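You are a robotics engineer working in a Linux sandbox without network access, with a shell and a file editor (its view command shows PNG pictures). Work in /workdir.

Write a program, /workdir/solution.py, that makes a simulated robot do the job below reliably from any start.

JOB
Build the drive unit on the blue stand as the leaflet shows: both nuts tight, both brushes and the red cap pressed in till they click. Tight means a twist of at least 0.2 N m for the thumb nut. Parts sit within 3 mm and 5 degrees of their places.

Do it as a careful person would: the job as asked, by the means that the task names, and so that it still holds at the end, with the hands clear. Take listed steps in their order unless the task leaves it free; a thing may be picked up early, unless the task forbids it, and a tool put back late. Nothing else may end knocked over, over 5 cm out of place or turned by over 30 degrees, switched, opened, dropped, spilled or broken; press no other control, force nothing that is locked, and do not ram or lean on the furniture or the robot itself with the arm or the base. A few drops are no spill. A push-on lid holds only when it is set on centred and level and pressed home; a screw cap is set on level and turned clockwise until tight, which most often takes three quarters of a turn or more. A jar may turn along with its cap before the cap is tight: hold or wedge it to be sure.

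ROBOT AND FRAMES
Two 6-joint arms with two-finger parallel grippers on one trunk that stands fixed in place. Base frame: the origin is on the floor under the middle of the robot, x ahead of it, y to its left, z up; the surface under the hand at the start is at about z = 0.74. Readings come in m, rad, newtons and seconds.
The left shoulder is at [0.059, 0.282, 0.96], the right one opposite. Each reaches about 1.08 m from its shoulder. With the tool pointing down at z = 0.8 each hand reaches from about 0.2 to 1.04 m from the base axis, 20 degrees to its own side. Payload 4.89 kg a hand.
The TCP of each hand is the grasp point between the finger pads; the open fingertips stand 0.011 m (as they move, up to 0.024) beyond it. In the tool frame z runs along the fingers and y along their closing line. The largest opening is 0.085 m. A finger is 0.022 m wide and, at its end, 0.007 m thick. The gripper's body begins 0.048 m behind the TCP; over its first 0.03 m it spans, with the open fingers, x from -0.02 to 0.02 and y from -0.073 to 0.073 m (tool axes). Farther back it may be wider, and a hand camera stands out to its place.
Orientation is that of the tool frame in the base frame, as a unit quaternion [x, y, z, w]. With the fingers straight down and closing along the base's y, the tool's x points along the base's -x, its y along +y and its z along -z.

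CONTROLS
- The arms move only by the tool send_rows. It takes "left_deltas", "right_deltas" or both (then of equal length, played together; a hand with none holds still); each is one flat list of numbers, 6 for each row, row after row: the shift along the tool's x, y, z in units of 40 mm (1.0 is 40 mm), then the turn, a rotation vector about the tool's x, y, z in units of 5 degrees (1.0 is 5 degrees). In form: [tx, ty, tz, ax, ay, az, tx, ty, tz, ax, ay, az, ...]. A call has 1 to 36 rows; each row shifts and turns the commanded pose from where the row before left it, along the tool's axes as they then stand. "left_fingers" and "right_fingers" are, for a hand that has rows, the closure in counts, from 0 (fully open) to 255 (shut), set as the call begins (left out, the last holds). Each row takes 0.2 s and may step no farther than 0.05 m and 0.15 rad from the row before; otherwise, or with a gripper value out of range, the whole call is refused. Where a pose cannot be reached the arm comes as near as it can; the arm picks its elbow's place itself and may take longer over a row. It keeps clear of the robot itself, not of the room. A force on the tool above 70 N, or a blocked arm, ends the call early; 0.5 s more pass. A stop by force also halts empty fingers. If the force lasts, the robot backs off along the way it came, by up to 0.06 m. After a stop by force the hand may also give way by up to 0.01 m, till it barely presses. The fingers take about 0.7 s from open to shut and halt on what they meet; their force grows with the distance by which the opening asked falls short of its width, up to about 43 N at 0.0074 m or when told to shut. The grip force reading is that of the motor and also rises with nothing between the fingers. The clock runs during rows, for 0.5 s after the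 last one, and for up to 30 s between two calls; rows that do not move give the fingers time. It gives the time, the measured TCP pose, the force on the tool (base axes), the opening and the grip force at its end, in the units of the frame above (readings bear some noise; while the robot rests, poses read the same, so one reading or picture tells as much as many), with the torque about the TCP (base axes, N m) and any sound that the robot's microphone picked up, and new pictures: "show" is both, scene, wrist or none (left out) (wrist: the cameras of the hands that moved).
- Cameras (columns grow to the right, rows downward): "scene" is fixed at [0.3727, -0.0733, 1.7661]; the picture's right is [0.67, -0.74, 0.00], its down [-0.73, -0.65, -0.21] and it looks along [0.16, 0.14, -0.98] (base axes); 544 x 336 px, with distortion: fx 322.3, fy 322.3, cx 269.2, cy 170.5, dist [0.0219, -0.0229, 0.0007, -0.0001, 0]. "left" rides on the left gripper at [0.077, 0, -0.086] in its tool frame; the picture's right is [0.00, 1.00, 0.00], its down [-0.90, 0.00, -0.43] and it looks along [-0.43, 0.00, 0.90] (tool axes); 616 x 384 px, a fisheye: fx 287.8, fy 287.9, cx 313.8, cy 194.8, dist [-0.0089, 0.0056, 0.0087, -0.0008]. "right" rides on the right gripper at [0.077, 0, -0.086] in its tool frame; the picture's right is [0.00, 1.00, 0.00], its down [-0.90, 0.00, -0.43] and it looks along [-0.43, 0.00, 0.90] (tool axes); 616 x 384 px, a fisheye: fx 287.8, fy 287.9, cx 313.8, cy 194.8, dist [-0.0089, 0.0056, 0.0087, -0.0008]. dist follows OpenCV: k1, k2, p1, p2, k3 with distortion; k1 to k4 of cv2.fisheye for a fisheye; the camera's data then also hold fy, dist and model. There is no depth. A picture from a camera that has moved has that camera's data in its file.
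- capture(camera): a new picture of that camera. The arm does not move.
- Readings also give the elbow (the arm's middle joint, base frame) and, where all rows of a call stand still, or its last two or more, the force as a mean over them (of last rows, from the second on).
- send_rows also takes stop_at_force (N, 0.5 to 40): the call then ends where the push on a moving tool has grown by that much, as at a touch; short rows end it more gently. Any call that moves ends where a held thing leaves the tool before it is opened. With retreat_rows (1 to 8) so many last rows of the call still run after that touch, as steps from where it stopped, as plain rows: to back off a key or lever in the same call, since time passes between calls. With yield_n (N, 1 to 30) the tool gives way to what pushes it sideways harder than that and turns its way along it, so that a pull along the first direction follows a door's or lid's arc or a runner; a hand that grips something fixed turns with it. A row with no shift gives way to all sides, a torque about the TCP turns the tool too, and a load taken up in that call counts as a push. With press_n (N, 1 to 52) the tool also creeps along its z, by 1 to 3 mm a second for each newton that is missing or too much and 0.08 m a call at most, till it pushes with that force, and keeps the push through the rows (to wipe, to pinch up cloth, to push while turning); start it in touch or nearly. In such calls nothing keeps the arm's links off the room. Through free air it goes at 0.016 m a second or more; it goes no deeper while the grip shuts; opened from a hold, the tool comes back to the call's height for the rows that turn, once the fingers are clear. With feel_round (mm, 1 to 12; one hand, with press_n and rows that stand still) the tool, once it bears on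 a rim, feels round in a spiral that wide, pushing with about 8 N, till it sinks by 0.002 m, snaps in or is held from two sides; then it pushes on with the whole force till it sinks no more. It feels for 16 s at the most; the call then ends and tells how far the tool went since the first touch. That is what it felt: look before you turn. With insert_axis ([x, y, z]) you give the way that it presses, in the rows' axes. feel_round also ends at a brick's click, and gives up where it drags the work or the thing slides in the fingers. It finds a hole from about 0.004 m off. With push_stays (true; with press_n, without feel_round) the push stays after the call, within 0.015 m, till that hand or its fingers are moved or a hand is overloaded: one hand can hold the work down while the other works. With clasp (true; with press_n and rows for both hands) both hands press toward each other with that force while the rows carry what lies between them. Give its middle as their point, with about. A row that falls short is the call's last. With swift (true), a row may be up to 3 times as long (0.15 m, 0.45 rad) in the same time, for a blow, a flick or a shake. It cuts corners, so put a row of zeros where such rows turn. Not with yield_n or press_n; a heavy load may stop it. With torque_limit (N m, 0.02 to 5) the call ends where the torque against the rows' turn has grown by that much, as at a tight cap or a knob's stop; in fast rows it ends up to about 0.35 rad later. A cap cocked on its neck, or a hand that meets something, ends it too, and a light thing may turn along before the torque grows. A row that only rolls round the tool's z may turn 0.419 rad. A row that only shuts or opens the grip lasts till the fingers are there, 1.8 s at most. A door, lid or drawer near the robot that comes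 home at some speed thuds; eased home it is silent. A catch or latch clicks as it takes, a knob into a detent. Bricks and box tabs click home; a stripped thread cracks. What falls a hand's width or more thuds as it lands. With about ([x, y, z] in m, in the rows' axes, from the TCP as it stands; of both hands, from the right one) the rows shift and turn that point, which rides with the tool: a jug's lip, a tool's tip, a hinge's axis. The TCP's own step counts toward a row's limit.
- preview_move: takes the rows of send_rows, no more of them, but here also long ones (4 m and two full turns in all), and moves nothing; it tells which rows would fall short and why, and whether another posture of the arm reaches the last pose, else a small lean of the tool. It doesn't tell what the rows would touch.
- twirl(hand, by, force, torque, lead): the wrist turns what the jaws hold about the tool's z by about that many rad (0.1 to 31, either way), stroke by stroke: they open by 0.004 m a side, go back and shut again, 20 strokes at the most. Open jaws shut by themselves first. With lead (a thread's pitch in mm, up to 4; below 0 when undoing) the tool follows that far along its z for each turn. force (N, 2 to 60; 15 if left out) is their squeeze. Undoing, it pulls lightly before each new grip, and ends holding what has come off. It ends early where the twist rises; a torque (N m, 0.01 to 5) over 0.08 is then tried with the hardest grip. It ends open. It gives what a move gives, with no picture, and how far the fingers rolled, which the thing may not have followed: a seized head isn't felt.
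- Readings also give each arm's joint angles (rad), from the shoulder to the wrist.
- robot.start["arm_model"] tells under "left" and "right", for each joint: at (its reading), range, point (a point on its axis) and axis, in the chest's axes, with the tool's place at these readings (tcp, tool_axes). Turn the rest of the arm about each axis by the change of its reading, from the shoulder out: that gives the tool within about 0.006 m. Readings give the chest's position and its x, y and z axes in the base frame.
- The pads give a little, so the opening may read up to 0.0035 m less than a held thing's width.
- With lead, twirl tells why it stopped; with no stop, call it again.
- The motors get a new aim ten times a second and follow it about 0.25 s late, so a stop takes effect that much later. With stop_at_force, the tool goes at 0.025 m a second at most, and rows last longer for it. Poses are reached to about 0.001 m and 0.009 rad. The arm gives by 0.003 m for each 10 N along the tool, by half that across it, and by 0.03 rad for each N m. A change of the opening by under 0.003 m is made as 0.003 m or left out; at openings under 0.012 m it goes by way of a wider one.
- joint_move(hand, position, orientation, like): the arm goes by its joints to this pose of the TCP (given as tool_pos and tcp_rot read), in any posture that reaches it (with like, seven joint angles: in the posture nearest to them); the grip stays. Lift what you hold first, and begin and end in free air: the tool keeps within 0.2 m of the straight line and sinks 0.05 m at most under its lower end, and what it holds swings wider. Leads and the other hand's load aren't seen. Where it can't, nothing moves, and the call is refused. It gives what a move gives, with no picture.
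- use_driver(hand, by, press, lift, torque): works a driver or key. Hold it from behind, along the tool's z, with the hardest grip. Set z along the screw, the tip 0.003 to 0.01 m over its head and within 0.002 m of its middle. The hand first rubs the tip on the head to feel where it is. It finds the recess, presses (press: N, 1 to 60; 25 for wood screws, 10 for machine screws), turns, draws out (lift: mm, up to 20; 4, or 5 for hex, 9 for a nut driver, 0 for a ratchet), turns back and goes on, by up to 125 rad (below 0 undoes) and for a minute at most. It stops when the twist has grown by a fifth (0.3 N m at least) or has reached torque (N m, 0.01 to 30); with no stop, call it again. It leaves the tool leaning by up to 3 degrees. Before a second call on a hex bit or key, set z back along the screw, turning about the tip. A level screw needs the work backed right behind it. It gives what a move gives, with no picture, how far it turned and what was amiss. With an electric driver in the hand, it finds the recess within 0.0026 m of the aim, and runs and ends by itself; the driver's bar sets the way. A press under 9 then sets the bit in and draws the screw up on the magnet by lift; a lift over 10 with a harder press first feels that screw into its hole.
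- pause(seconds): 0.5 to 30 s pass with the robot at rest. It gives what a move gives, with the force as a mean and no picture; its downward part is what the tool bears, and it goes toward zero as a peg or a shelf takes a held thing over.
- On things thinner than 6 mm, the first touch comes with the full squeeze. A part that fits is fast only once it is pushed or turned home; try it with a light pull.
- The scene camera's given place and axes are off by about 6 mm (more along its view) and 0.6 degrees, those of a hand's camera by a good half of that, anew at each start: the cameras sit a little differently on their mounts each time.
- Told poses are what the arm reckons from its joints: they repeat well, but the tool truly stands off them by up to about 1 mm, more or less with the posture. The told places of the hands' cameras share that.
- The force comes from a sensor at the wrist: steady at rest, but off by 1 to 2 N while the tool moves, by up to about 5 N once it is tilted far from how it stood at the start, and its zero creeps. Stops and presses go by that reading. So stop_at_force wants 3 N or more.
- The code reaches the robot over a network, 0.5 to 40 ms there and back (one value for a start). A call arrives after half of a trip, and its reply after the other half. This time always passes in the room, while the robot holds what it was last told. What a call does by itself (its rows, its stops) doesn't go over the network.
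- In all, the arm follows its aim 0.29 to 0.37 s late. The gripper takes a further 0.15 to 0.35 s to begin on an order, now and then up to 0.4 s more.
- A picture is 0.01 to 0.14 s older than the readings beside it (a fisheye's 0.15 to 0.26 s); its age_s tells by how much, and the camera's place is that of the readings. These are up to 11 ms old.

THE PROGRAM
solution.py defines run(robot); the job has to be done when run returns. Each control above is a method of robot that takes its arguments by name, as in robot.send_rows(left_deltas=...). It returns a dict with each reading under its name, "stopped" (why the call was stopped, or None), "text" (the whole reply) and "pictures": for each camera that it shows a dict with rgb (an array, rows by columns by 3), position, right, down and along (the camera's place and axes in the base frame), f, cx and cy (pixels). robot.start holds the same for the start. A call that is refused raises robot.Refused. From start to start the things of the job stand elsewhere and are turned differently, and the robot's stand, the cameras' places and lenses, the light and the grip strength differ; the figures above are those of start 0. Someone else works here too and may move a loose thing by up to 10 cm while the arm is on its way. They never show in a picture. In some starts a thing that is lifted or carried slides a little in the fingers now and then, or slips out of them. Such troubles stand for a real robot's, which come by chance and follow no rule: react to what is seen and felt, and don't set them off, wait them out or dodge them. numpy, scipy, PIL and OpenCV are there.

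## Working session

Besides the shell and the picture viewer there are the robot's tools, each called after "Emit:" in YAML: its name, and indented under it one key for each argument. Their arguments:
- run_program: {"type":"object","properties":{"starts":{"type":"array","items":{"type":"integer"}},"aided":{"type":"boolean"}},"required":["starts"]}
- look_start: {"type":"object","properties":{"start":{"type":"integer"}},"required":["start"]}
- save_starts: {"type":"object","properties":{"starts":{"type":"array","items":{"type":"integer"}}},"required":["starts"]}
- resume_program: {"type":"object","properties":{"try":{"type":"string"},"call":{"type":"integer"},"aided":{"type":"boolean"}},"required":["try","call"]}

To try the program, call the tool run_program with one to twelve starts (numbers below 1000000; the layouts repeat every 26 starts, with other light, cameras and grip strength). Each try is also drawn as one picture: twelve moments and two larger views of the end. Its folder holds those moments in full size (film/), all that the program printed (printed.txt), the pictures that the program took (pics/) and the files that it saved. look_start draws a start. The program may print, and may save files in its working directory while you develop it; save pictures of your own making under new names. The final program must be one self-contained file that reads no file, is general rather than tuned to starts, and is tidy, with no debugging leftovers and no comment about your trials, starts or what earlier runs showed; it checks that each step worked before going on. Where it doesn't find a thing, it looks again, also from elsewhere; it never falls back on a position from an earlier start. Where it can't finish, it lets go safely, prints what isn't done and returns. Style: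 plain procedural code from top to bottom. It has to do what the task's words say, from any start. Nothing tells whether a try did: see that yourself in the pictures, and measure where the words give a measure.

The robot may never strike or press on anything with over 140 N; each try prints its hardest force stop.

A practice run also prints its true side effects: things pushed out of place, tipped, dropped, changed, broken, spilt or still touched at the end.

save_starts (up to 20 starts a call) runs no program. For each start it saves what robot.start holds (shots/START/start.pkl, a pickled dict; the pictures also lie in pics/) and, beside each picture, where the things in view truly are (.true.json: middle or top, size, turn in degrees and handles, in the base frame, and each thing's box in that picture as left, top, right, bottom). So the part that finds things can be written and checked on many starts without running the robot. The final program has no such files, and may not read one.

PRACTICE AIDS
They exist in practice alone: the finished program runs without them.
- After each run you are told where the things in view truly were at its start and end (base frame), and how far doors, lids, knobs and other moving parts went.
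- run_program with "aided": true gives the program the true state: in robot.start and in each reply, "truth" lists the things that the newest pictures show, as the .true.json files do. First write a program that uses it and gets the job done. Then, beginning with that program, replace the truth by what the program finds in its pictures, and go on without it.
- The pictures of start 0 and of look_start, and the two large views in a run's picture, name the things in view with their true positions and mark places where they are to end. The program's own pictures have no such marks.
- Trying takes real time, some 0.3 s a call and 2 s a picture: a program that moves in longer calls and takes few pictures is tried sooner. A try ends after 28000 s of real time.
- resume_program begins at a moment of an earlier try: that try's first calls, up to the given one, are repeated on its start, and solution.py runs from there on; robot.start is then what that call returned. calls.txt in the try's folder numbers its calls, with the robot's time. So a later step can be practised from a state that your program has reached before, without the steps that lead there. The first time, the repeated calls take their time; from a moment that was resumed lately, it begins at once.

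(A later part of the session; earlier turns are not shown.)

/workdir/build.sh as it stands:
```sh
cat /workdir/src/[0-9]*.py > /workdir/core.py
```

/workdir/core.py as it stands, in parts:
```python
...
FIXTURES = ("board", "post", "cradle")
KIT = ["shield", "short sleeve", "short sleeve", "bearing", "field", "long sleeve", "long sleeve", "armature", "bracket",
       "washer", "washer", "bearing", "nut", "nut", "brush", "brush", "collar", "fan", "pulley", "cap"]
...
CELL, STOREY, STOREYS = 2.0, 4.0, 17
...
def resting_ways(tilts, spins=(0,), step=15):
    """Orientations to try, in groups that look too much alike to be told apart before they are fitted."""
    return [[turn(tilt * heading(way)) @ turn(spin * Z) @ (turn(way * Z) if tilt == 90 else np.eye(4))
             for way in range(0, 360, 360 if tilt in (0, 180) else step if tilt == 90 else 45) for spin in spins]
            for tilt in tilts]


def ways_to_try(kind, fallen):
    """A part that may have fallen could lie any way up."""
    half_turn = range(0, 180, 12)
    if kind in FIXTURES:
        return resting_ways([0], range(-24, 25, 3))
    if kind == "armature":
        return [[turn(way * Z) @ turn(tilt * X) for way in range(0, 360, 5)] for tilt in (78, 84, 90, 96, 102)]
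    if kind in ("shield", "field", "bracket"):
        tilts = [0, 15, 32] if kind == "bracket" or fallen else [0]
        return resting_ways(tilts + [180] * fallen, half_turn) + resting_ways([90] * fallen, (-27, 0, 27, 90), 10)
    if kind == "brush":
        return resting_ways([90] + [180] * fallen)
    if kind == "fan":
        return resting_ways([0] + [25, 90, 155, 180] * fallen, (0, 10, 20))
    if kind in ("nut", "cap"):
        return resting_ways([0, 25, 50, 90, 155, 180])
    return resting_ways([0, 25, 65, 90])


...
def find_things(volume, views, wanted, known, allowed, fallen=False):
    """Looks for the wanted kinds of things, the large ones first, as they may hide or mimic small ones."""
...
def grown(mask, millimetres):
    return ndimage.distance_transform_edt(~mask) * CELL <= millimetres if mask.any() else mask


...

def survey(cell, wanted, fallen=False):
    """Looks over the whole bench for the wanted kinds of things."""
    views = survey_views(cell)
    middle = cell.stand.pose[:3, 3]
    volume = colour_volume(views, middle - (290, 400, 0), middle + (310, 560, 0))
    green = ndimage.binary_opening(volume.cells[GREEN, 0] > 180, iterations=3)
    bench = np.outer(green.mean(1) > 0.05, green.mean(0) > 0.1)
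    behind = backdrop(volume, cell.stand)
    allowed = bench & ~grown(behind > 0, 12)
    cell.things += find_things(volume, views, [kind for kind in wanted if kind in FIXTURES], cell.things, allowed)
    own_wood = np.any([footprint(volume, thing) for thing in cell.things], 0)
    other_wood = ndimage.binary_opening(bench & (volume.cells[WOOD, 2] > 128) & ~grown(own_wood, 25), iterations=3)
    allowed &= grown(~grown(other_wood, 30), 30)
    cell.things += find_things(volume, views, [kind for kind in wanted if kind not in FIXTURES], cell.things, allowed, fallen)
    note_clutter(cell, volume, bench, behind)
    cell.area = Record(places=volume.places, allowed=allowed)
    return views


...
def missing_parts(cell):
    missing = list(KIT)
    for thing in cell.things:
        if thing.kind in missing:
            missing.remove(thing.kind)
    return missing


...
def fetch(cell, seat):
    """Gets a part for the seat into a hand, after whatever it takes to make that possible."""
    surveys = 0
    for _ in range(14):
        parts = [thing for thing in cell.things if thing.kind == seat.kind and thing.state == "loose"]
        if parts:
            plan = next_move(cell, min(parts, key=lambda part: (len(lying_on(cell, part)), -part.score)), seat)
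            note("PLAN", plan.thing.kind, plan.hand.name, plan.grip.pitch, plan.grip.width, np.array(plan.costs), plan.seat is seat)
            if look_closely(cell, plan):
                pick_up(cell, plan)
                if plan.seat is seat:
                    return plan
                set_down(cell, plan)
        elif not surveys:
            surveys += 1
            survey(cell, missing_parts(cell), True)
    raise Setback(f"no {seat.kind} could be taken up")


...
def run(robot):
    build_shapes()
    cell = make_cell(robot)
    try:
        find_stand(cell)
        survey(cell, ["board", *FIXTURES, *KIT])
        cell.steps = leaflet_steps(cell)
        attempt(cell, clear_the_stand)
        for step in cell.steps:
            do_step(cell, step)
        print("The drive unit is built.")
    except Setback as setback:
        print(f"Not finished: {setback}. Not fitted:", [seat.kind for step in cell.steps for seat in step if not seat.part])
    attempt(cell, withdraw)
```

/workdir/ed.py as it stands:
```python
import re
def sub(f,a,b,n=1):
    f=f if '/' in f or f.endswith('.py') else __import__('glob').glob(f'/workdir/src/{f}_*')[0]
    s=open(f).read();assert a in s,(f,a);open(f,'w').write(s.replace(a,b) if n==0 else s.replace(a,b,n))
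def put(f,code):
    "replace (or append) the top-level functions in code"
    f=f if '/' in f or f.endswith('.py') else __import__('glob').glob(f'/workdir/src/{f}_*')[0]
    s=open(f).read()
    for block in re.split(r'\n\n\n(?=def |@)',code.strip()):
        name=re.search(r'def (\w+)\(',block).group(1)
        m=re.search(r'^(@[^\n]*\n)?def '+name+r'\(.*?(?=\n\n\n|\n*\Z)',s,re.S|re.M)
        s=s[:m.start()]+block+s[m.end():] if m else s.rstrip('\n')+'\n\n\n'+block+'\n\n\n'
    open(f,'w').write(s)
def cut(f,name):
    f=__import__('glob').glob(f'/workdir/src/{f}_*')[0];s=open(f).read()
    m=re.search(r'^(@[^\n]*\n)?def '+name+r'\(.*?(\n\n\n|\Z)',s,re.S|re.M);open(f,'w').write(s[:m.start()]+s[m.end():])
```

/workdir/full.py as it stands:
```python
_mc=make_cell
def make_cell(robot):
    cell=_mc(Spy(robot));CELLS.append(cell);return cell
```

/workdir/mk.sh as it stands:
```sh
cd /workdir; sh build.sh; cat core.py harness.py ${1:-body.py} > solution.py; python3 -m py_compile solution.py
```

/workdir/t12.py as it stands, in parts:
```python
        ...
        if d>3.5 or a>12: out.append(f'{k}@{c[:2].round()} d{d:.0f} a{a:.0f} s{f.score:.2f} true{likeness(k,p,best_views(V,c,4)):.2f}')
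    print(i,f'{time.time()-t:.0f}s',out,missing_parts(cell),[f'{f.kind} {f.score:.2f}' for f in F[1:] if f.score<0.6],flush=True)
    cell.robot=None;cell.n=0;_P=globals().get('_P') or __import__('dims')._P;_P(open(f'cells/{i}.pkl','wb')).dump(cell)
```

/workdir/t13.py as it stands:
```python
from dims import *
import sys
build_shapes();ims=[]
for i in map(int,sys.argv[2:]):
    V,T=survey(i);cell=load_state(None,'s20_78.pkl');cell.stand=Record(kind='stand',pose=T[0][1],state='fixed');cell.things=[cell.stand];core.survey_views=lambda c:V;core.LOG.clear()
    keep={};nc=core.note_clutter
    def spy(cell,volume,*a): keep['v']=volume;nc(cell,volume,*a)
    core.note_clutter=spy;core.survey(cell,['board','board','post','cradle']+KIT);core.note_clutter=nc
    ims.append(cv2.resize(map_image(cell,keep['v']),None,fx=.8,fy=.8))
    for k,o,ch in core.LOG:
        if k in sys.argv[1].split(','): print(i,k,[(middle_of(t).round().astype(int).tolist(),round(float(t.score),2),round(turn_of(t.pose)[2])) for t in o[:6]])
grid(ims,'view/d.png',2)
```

View /workdir/view/d.png

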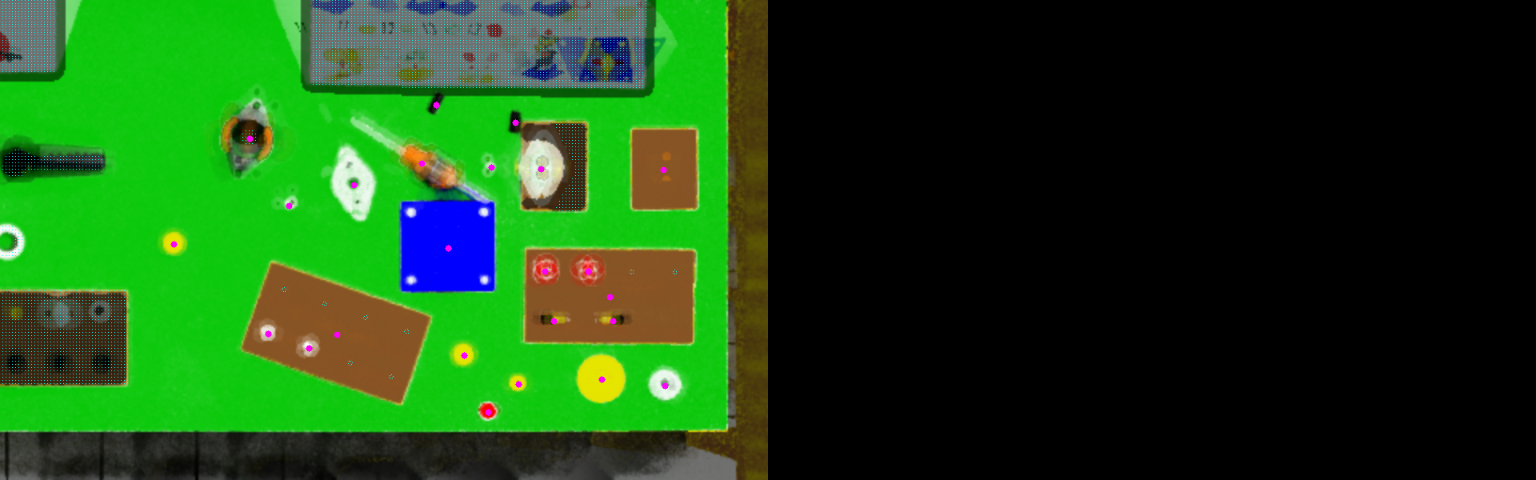

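```bash
cd /workdir; python3 - <<'E'
from ed import *
sub('45','return resting_ways([0], range(-24, 25, 3))','return [resting_ways([0], spins)[0] for spins in ((-3, 0, 3), range(-24, -5, 3), range(6, 25, 3))]')
sub('70','''    allowed &= grown(~grown(other_wood, 30), 30)
    cell.things += find_things(volume, views, [kind for kind in wanted if kind not in FIXTURES], cell.things, allowed, fallen)
''','''    patches = ndimage.label(grown(~grown(other_wood, 30), 30) == 0)[0]
    allowed &= (patches == 0) | (np.bincount(patches.ravel())[patches] * CELL ** 2 < 10000)
    cell.things += find_things(volume, views, missing(cell, KIT), cell.things, allowed, fallen)
    cell.things += find_things(volume, views, missing(cell, ("board", *FIXTURES)), cell.things, allowed)
''')
sub('70','[kind for kind in wanted if kind in FIXTURES]','missing(cell, ("board", *FIXTURES))')
sub('70','''def survey(cell, wanted, fallen=False):
    """Looks over the whole bench for the wanted kinds of things."""''','''def missing(cell, kinds):
    kinds = list(kinds)
    for thing in cell.things:
        if thing.kind in kinds:
            kinds.remove(thing.kind)
    return kinds


def survey(cell, fallen=False):
    """Looks over the whole bench for all that is not yet known."""''')
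cut('80','missing_parts')
sub('85','survey(cell, missing_parts(cell), True)','survey(cell, True)')
sub('90','survey(cell, ["board", *FIXTURES, *KIT])','survey(cell)')
for f in ('t12.py','t13.py','dims.py'): sub(f,"core.survey(cell,['board','board','post','cradle']+KIT)",'core.survey(cell)')
E
cat t12.py; python3 t13.py cradle 18; sh mk.sh full.py
```

```text
from dims import *
import sys
build_shapes()
for i in map(int,sys.argv[1:]):
    V,T=survey(i);cell=load_state(None,'s20_78.pkl');cell.stand=Record(kind='stand',pose=T[0][1],state='fixed');cell.things=[cell.stand];core.survey_views=lambda c:V;core.LOG.clear();t=time.time()
    core.survey(cell);out=[];F=cell.things
    for k,p,m in T[1:]:
        c=apply(p,SHAPES[k].middle);f=min([f for f in F if f.kind==k],key=lambda f:norm(middle_of(f)-c),default=None)
        if f is None: out.append(f'MISS {k}');continue
        d=norm(middle_of(f)-c);a=angle_between(p[:3,2],f.pose[:3,2])
        if k not in('nut','armature','fan','bracket'): a=min(a,180-a)
        if d>3.5 or a>12: out.append(f'{k}@{c[:2].round()} d{d:.0f} a{a:.0f} s{f.score:.2f} true{likeness(k,p,best_views(V,c,4)):.2f}')
    print(i,f'{time.time()-t:.0f}s',out,missing_parts(cell),[f'{f.kind} {f.score:.2f}' for f in F[1:] if f.score<0.6],flush=True)
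    cell.robot=None;cell.n=0;_P=globals().get('_P') or __import__('dims')._P;_P(open(f'cells/{i}.pkl','wb')).dump(cell)
18 cradle [([448, 341, 754], 0.51, 0), ([665, -233, 754], 0.59, -1), ([462, 430, 754], 0.4, 0), ([417, 341, 754], 0.35, 0), ([707, -233, 754], 0.36, -1), ([629, -244, 755], 0.25, 11)]
```

```bash
cd /workdir; ls; wc -l src/*; cat mk.sh; cat harness.py; cat full.py
```

```text
__pycache__
all11.sh
body.py
body_parts.py
build.sh
cache.pkl
cam.py
cells
cols.npy
core.py
dev.py
dims.py
ed.py
exlib.py
full.py
harness.py
mk.sh
pics
runs
s20_78.pkl
shots
solution.py
src
start0
t1.py
t10.py
t11.py
t12.py
t13.py
t14.py
t2.py
t3.py
t4.py
t5.py
t5b.py
t6.py
t7.py
t8.py
t9.py
tools_view.py
truth.py
view
vv.py
   97 src/10_basics.py
  142 src/20_shapes.py
   70 src/25_parts.py
   75 src/30_camera.py
   50 src/35_colours.py
  129 src/40_fit.py
  241 src/45_find.py
  148 src/60_arms.py
  117 src/65_clear.py
  125 src/70_survey.py
  135 src/75_grasp.py
  122 src/78_seats.py
  151 src/80_pick.py
  178 src/85_fit.py
  101 src/87_fasten.py
   68 src/90_run.py
 1949 total
cd /workdir; sh build.sh; cat core.py harness.py ${1:-body.py} > solution.py; python3 -m py_compile solution.py
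# ---- dev harness (not part of the final program)
import pickle, json, os, time
np.set_printoptions(precision=2,suppress=True,linewidth=200)
NAME={'end shield':'shield','field stack':'field','motor armature':'armature','brush bracket':'bracket','ball bearing':'bearing','thick washer':'washer','shaft collar':'collar','cooling fan':'fan','belt pulley':'pulley','thumb nut':'nut','carbon brush':'brush'}
def kind_of(n): return NAME.get(n,'cap' if 'cap' in n else 'brush' if 'brush' in n else n)
def pack(v):
    d=dict(v.__dict__);d['image']=np.clip(d['image']+.5,0,255).astype(np.uint8);d['colours']=None;return d
class Spy:
    def __init__(s,robot,n=0): s.r=robot;s.start=robot.start;s.Refused=robot.Refused;s.n=n;s.truth=robot.start.get('truth')
    def __getattr__(s,name):
        def f(**k):
            s.n+=1;r=getattr(s.r,name)(**k)
            if r.get('truth'): s.truth=r['truth']
            return r
        return f
class _P(pickle.Pickler):
    def persistent_id(s,o): return 'R' if o is Record else None
class _U(pickle.Unpickler):
    def persistent_load(s,i): return Record
def save_state(cell,tag):
    r=cell.robot;cell.robot=None;cell.n=r.n
    with open(f'state_{r.n}.pkl','wb') as f: _P(f).dump(cell)
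    cell.robot=r;print(f'== state {r.n}: {tag}',flush=True)
def load_state(robot,path):
    cell=_U(open(path,'rb')).load()
    if robot is not None: cell.robot=Spy(robot,cell.n)
    CELLS.append(cell)
    return cell
def true_of(cell,kind,near):
    T=[t for t in cell.robot.truth or [] if kind_of(t['name'])==kind]
    if not T: return None
    t=min(T,key=lambda t:norm(np.array(t['centre'])*1000-near));return np.array(t['centre'])*1000,t['tilt'],t['yaw']
def show(cell):
    print('; '.join(f"{t.kind} {middle_of(t).round().astype(int)} t{angle_between(t.pose[:3,2],Z):.0f} s{getattr(t,'score',1):.2f}" for t in cell.things))
VV=[];CELLS=[]
def note(tag,*a,hand=None,keep=None):
    s=' '.join(f'{x:.2f}' if isinstance(x,float) else str(x) for x in a)
    if hand is not None:
        r=CELLS[-1].reply;snd=[l[:150] for l in r['text'].split('\n') if not l.startswith(('left_','right_','chest','clock')) and 'joints allow' not in l]
        snd=[l[:18]+' FORCE' if 'as much as was asked' in l and 'force' in l else l for l in snd]
        s+=f" F{hand.force.round(1)} Tz{hand.torque[2]:.2f} o{hand.opening:.1f} {snd or ''}"
    if keep:
        s+=f' #{len(VV)}';VV.append(0)
        with open('VV.pkl','ab') as f: pickle.dump((keep[0],tag,pack(keep[1]),keep[2]),f)
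    print('  ',tag,s,flush=True)
def offs(plan):
    d=(plan.hand.pose@plan.hand.grip)[:3,3]-plan.target[:3,3];return d
def checkpoint(cell,seat):
    t=seat and seat.part and true_of(cell,seat.kind,middle_of(seat.part))
    take_readings(cell,cell.robot.pause(seconds=.5));save_state(cell,f"{seat and seat.kind} {t and (t[0]-middle_of(seat.part),t[1]) or ''} {time.time()-T0:.0f}s")
T0=time.time()
def txt(r): return [l[:260] for l in r['text'].split('\n') if not l.startswith(('left_','right_','chest')) and 'joints allow' not in l]
def renew_steps(cell):
    old=cell.steps;offs_=[p.off for p in cell.pins];cell.steps=leaflet_steps(cell)
    for a,b in zip(sum(old,[]),sum(cell.steps,[])):
        b.part=a.part
        if cell.plan and cell.plan.seat is a: cell.plan.seat=b
_mc=make_cell
def make_cell(robot):
    cell=_mc(Spy(robot));CELLS.append(cell);return cell
```

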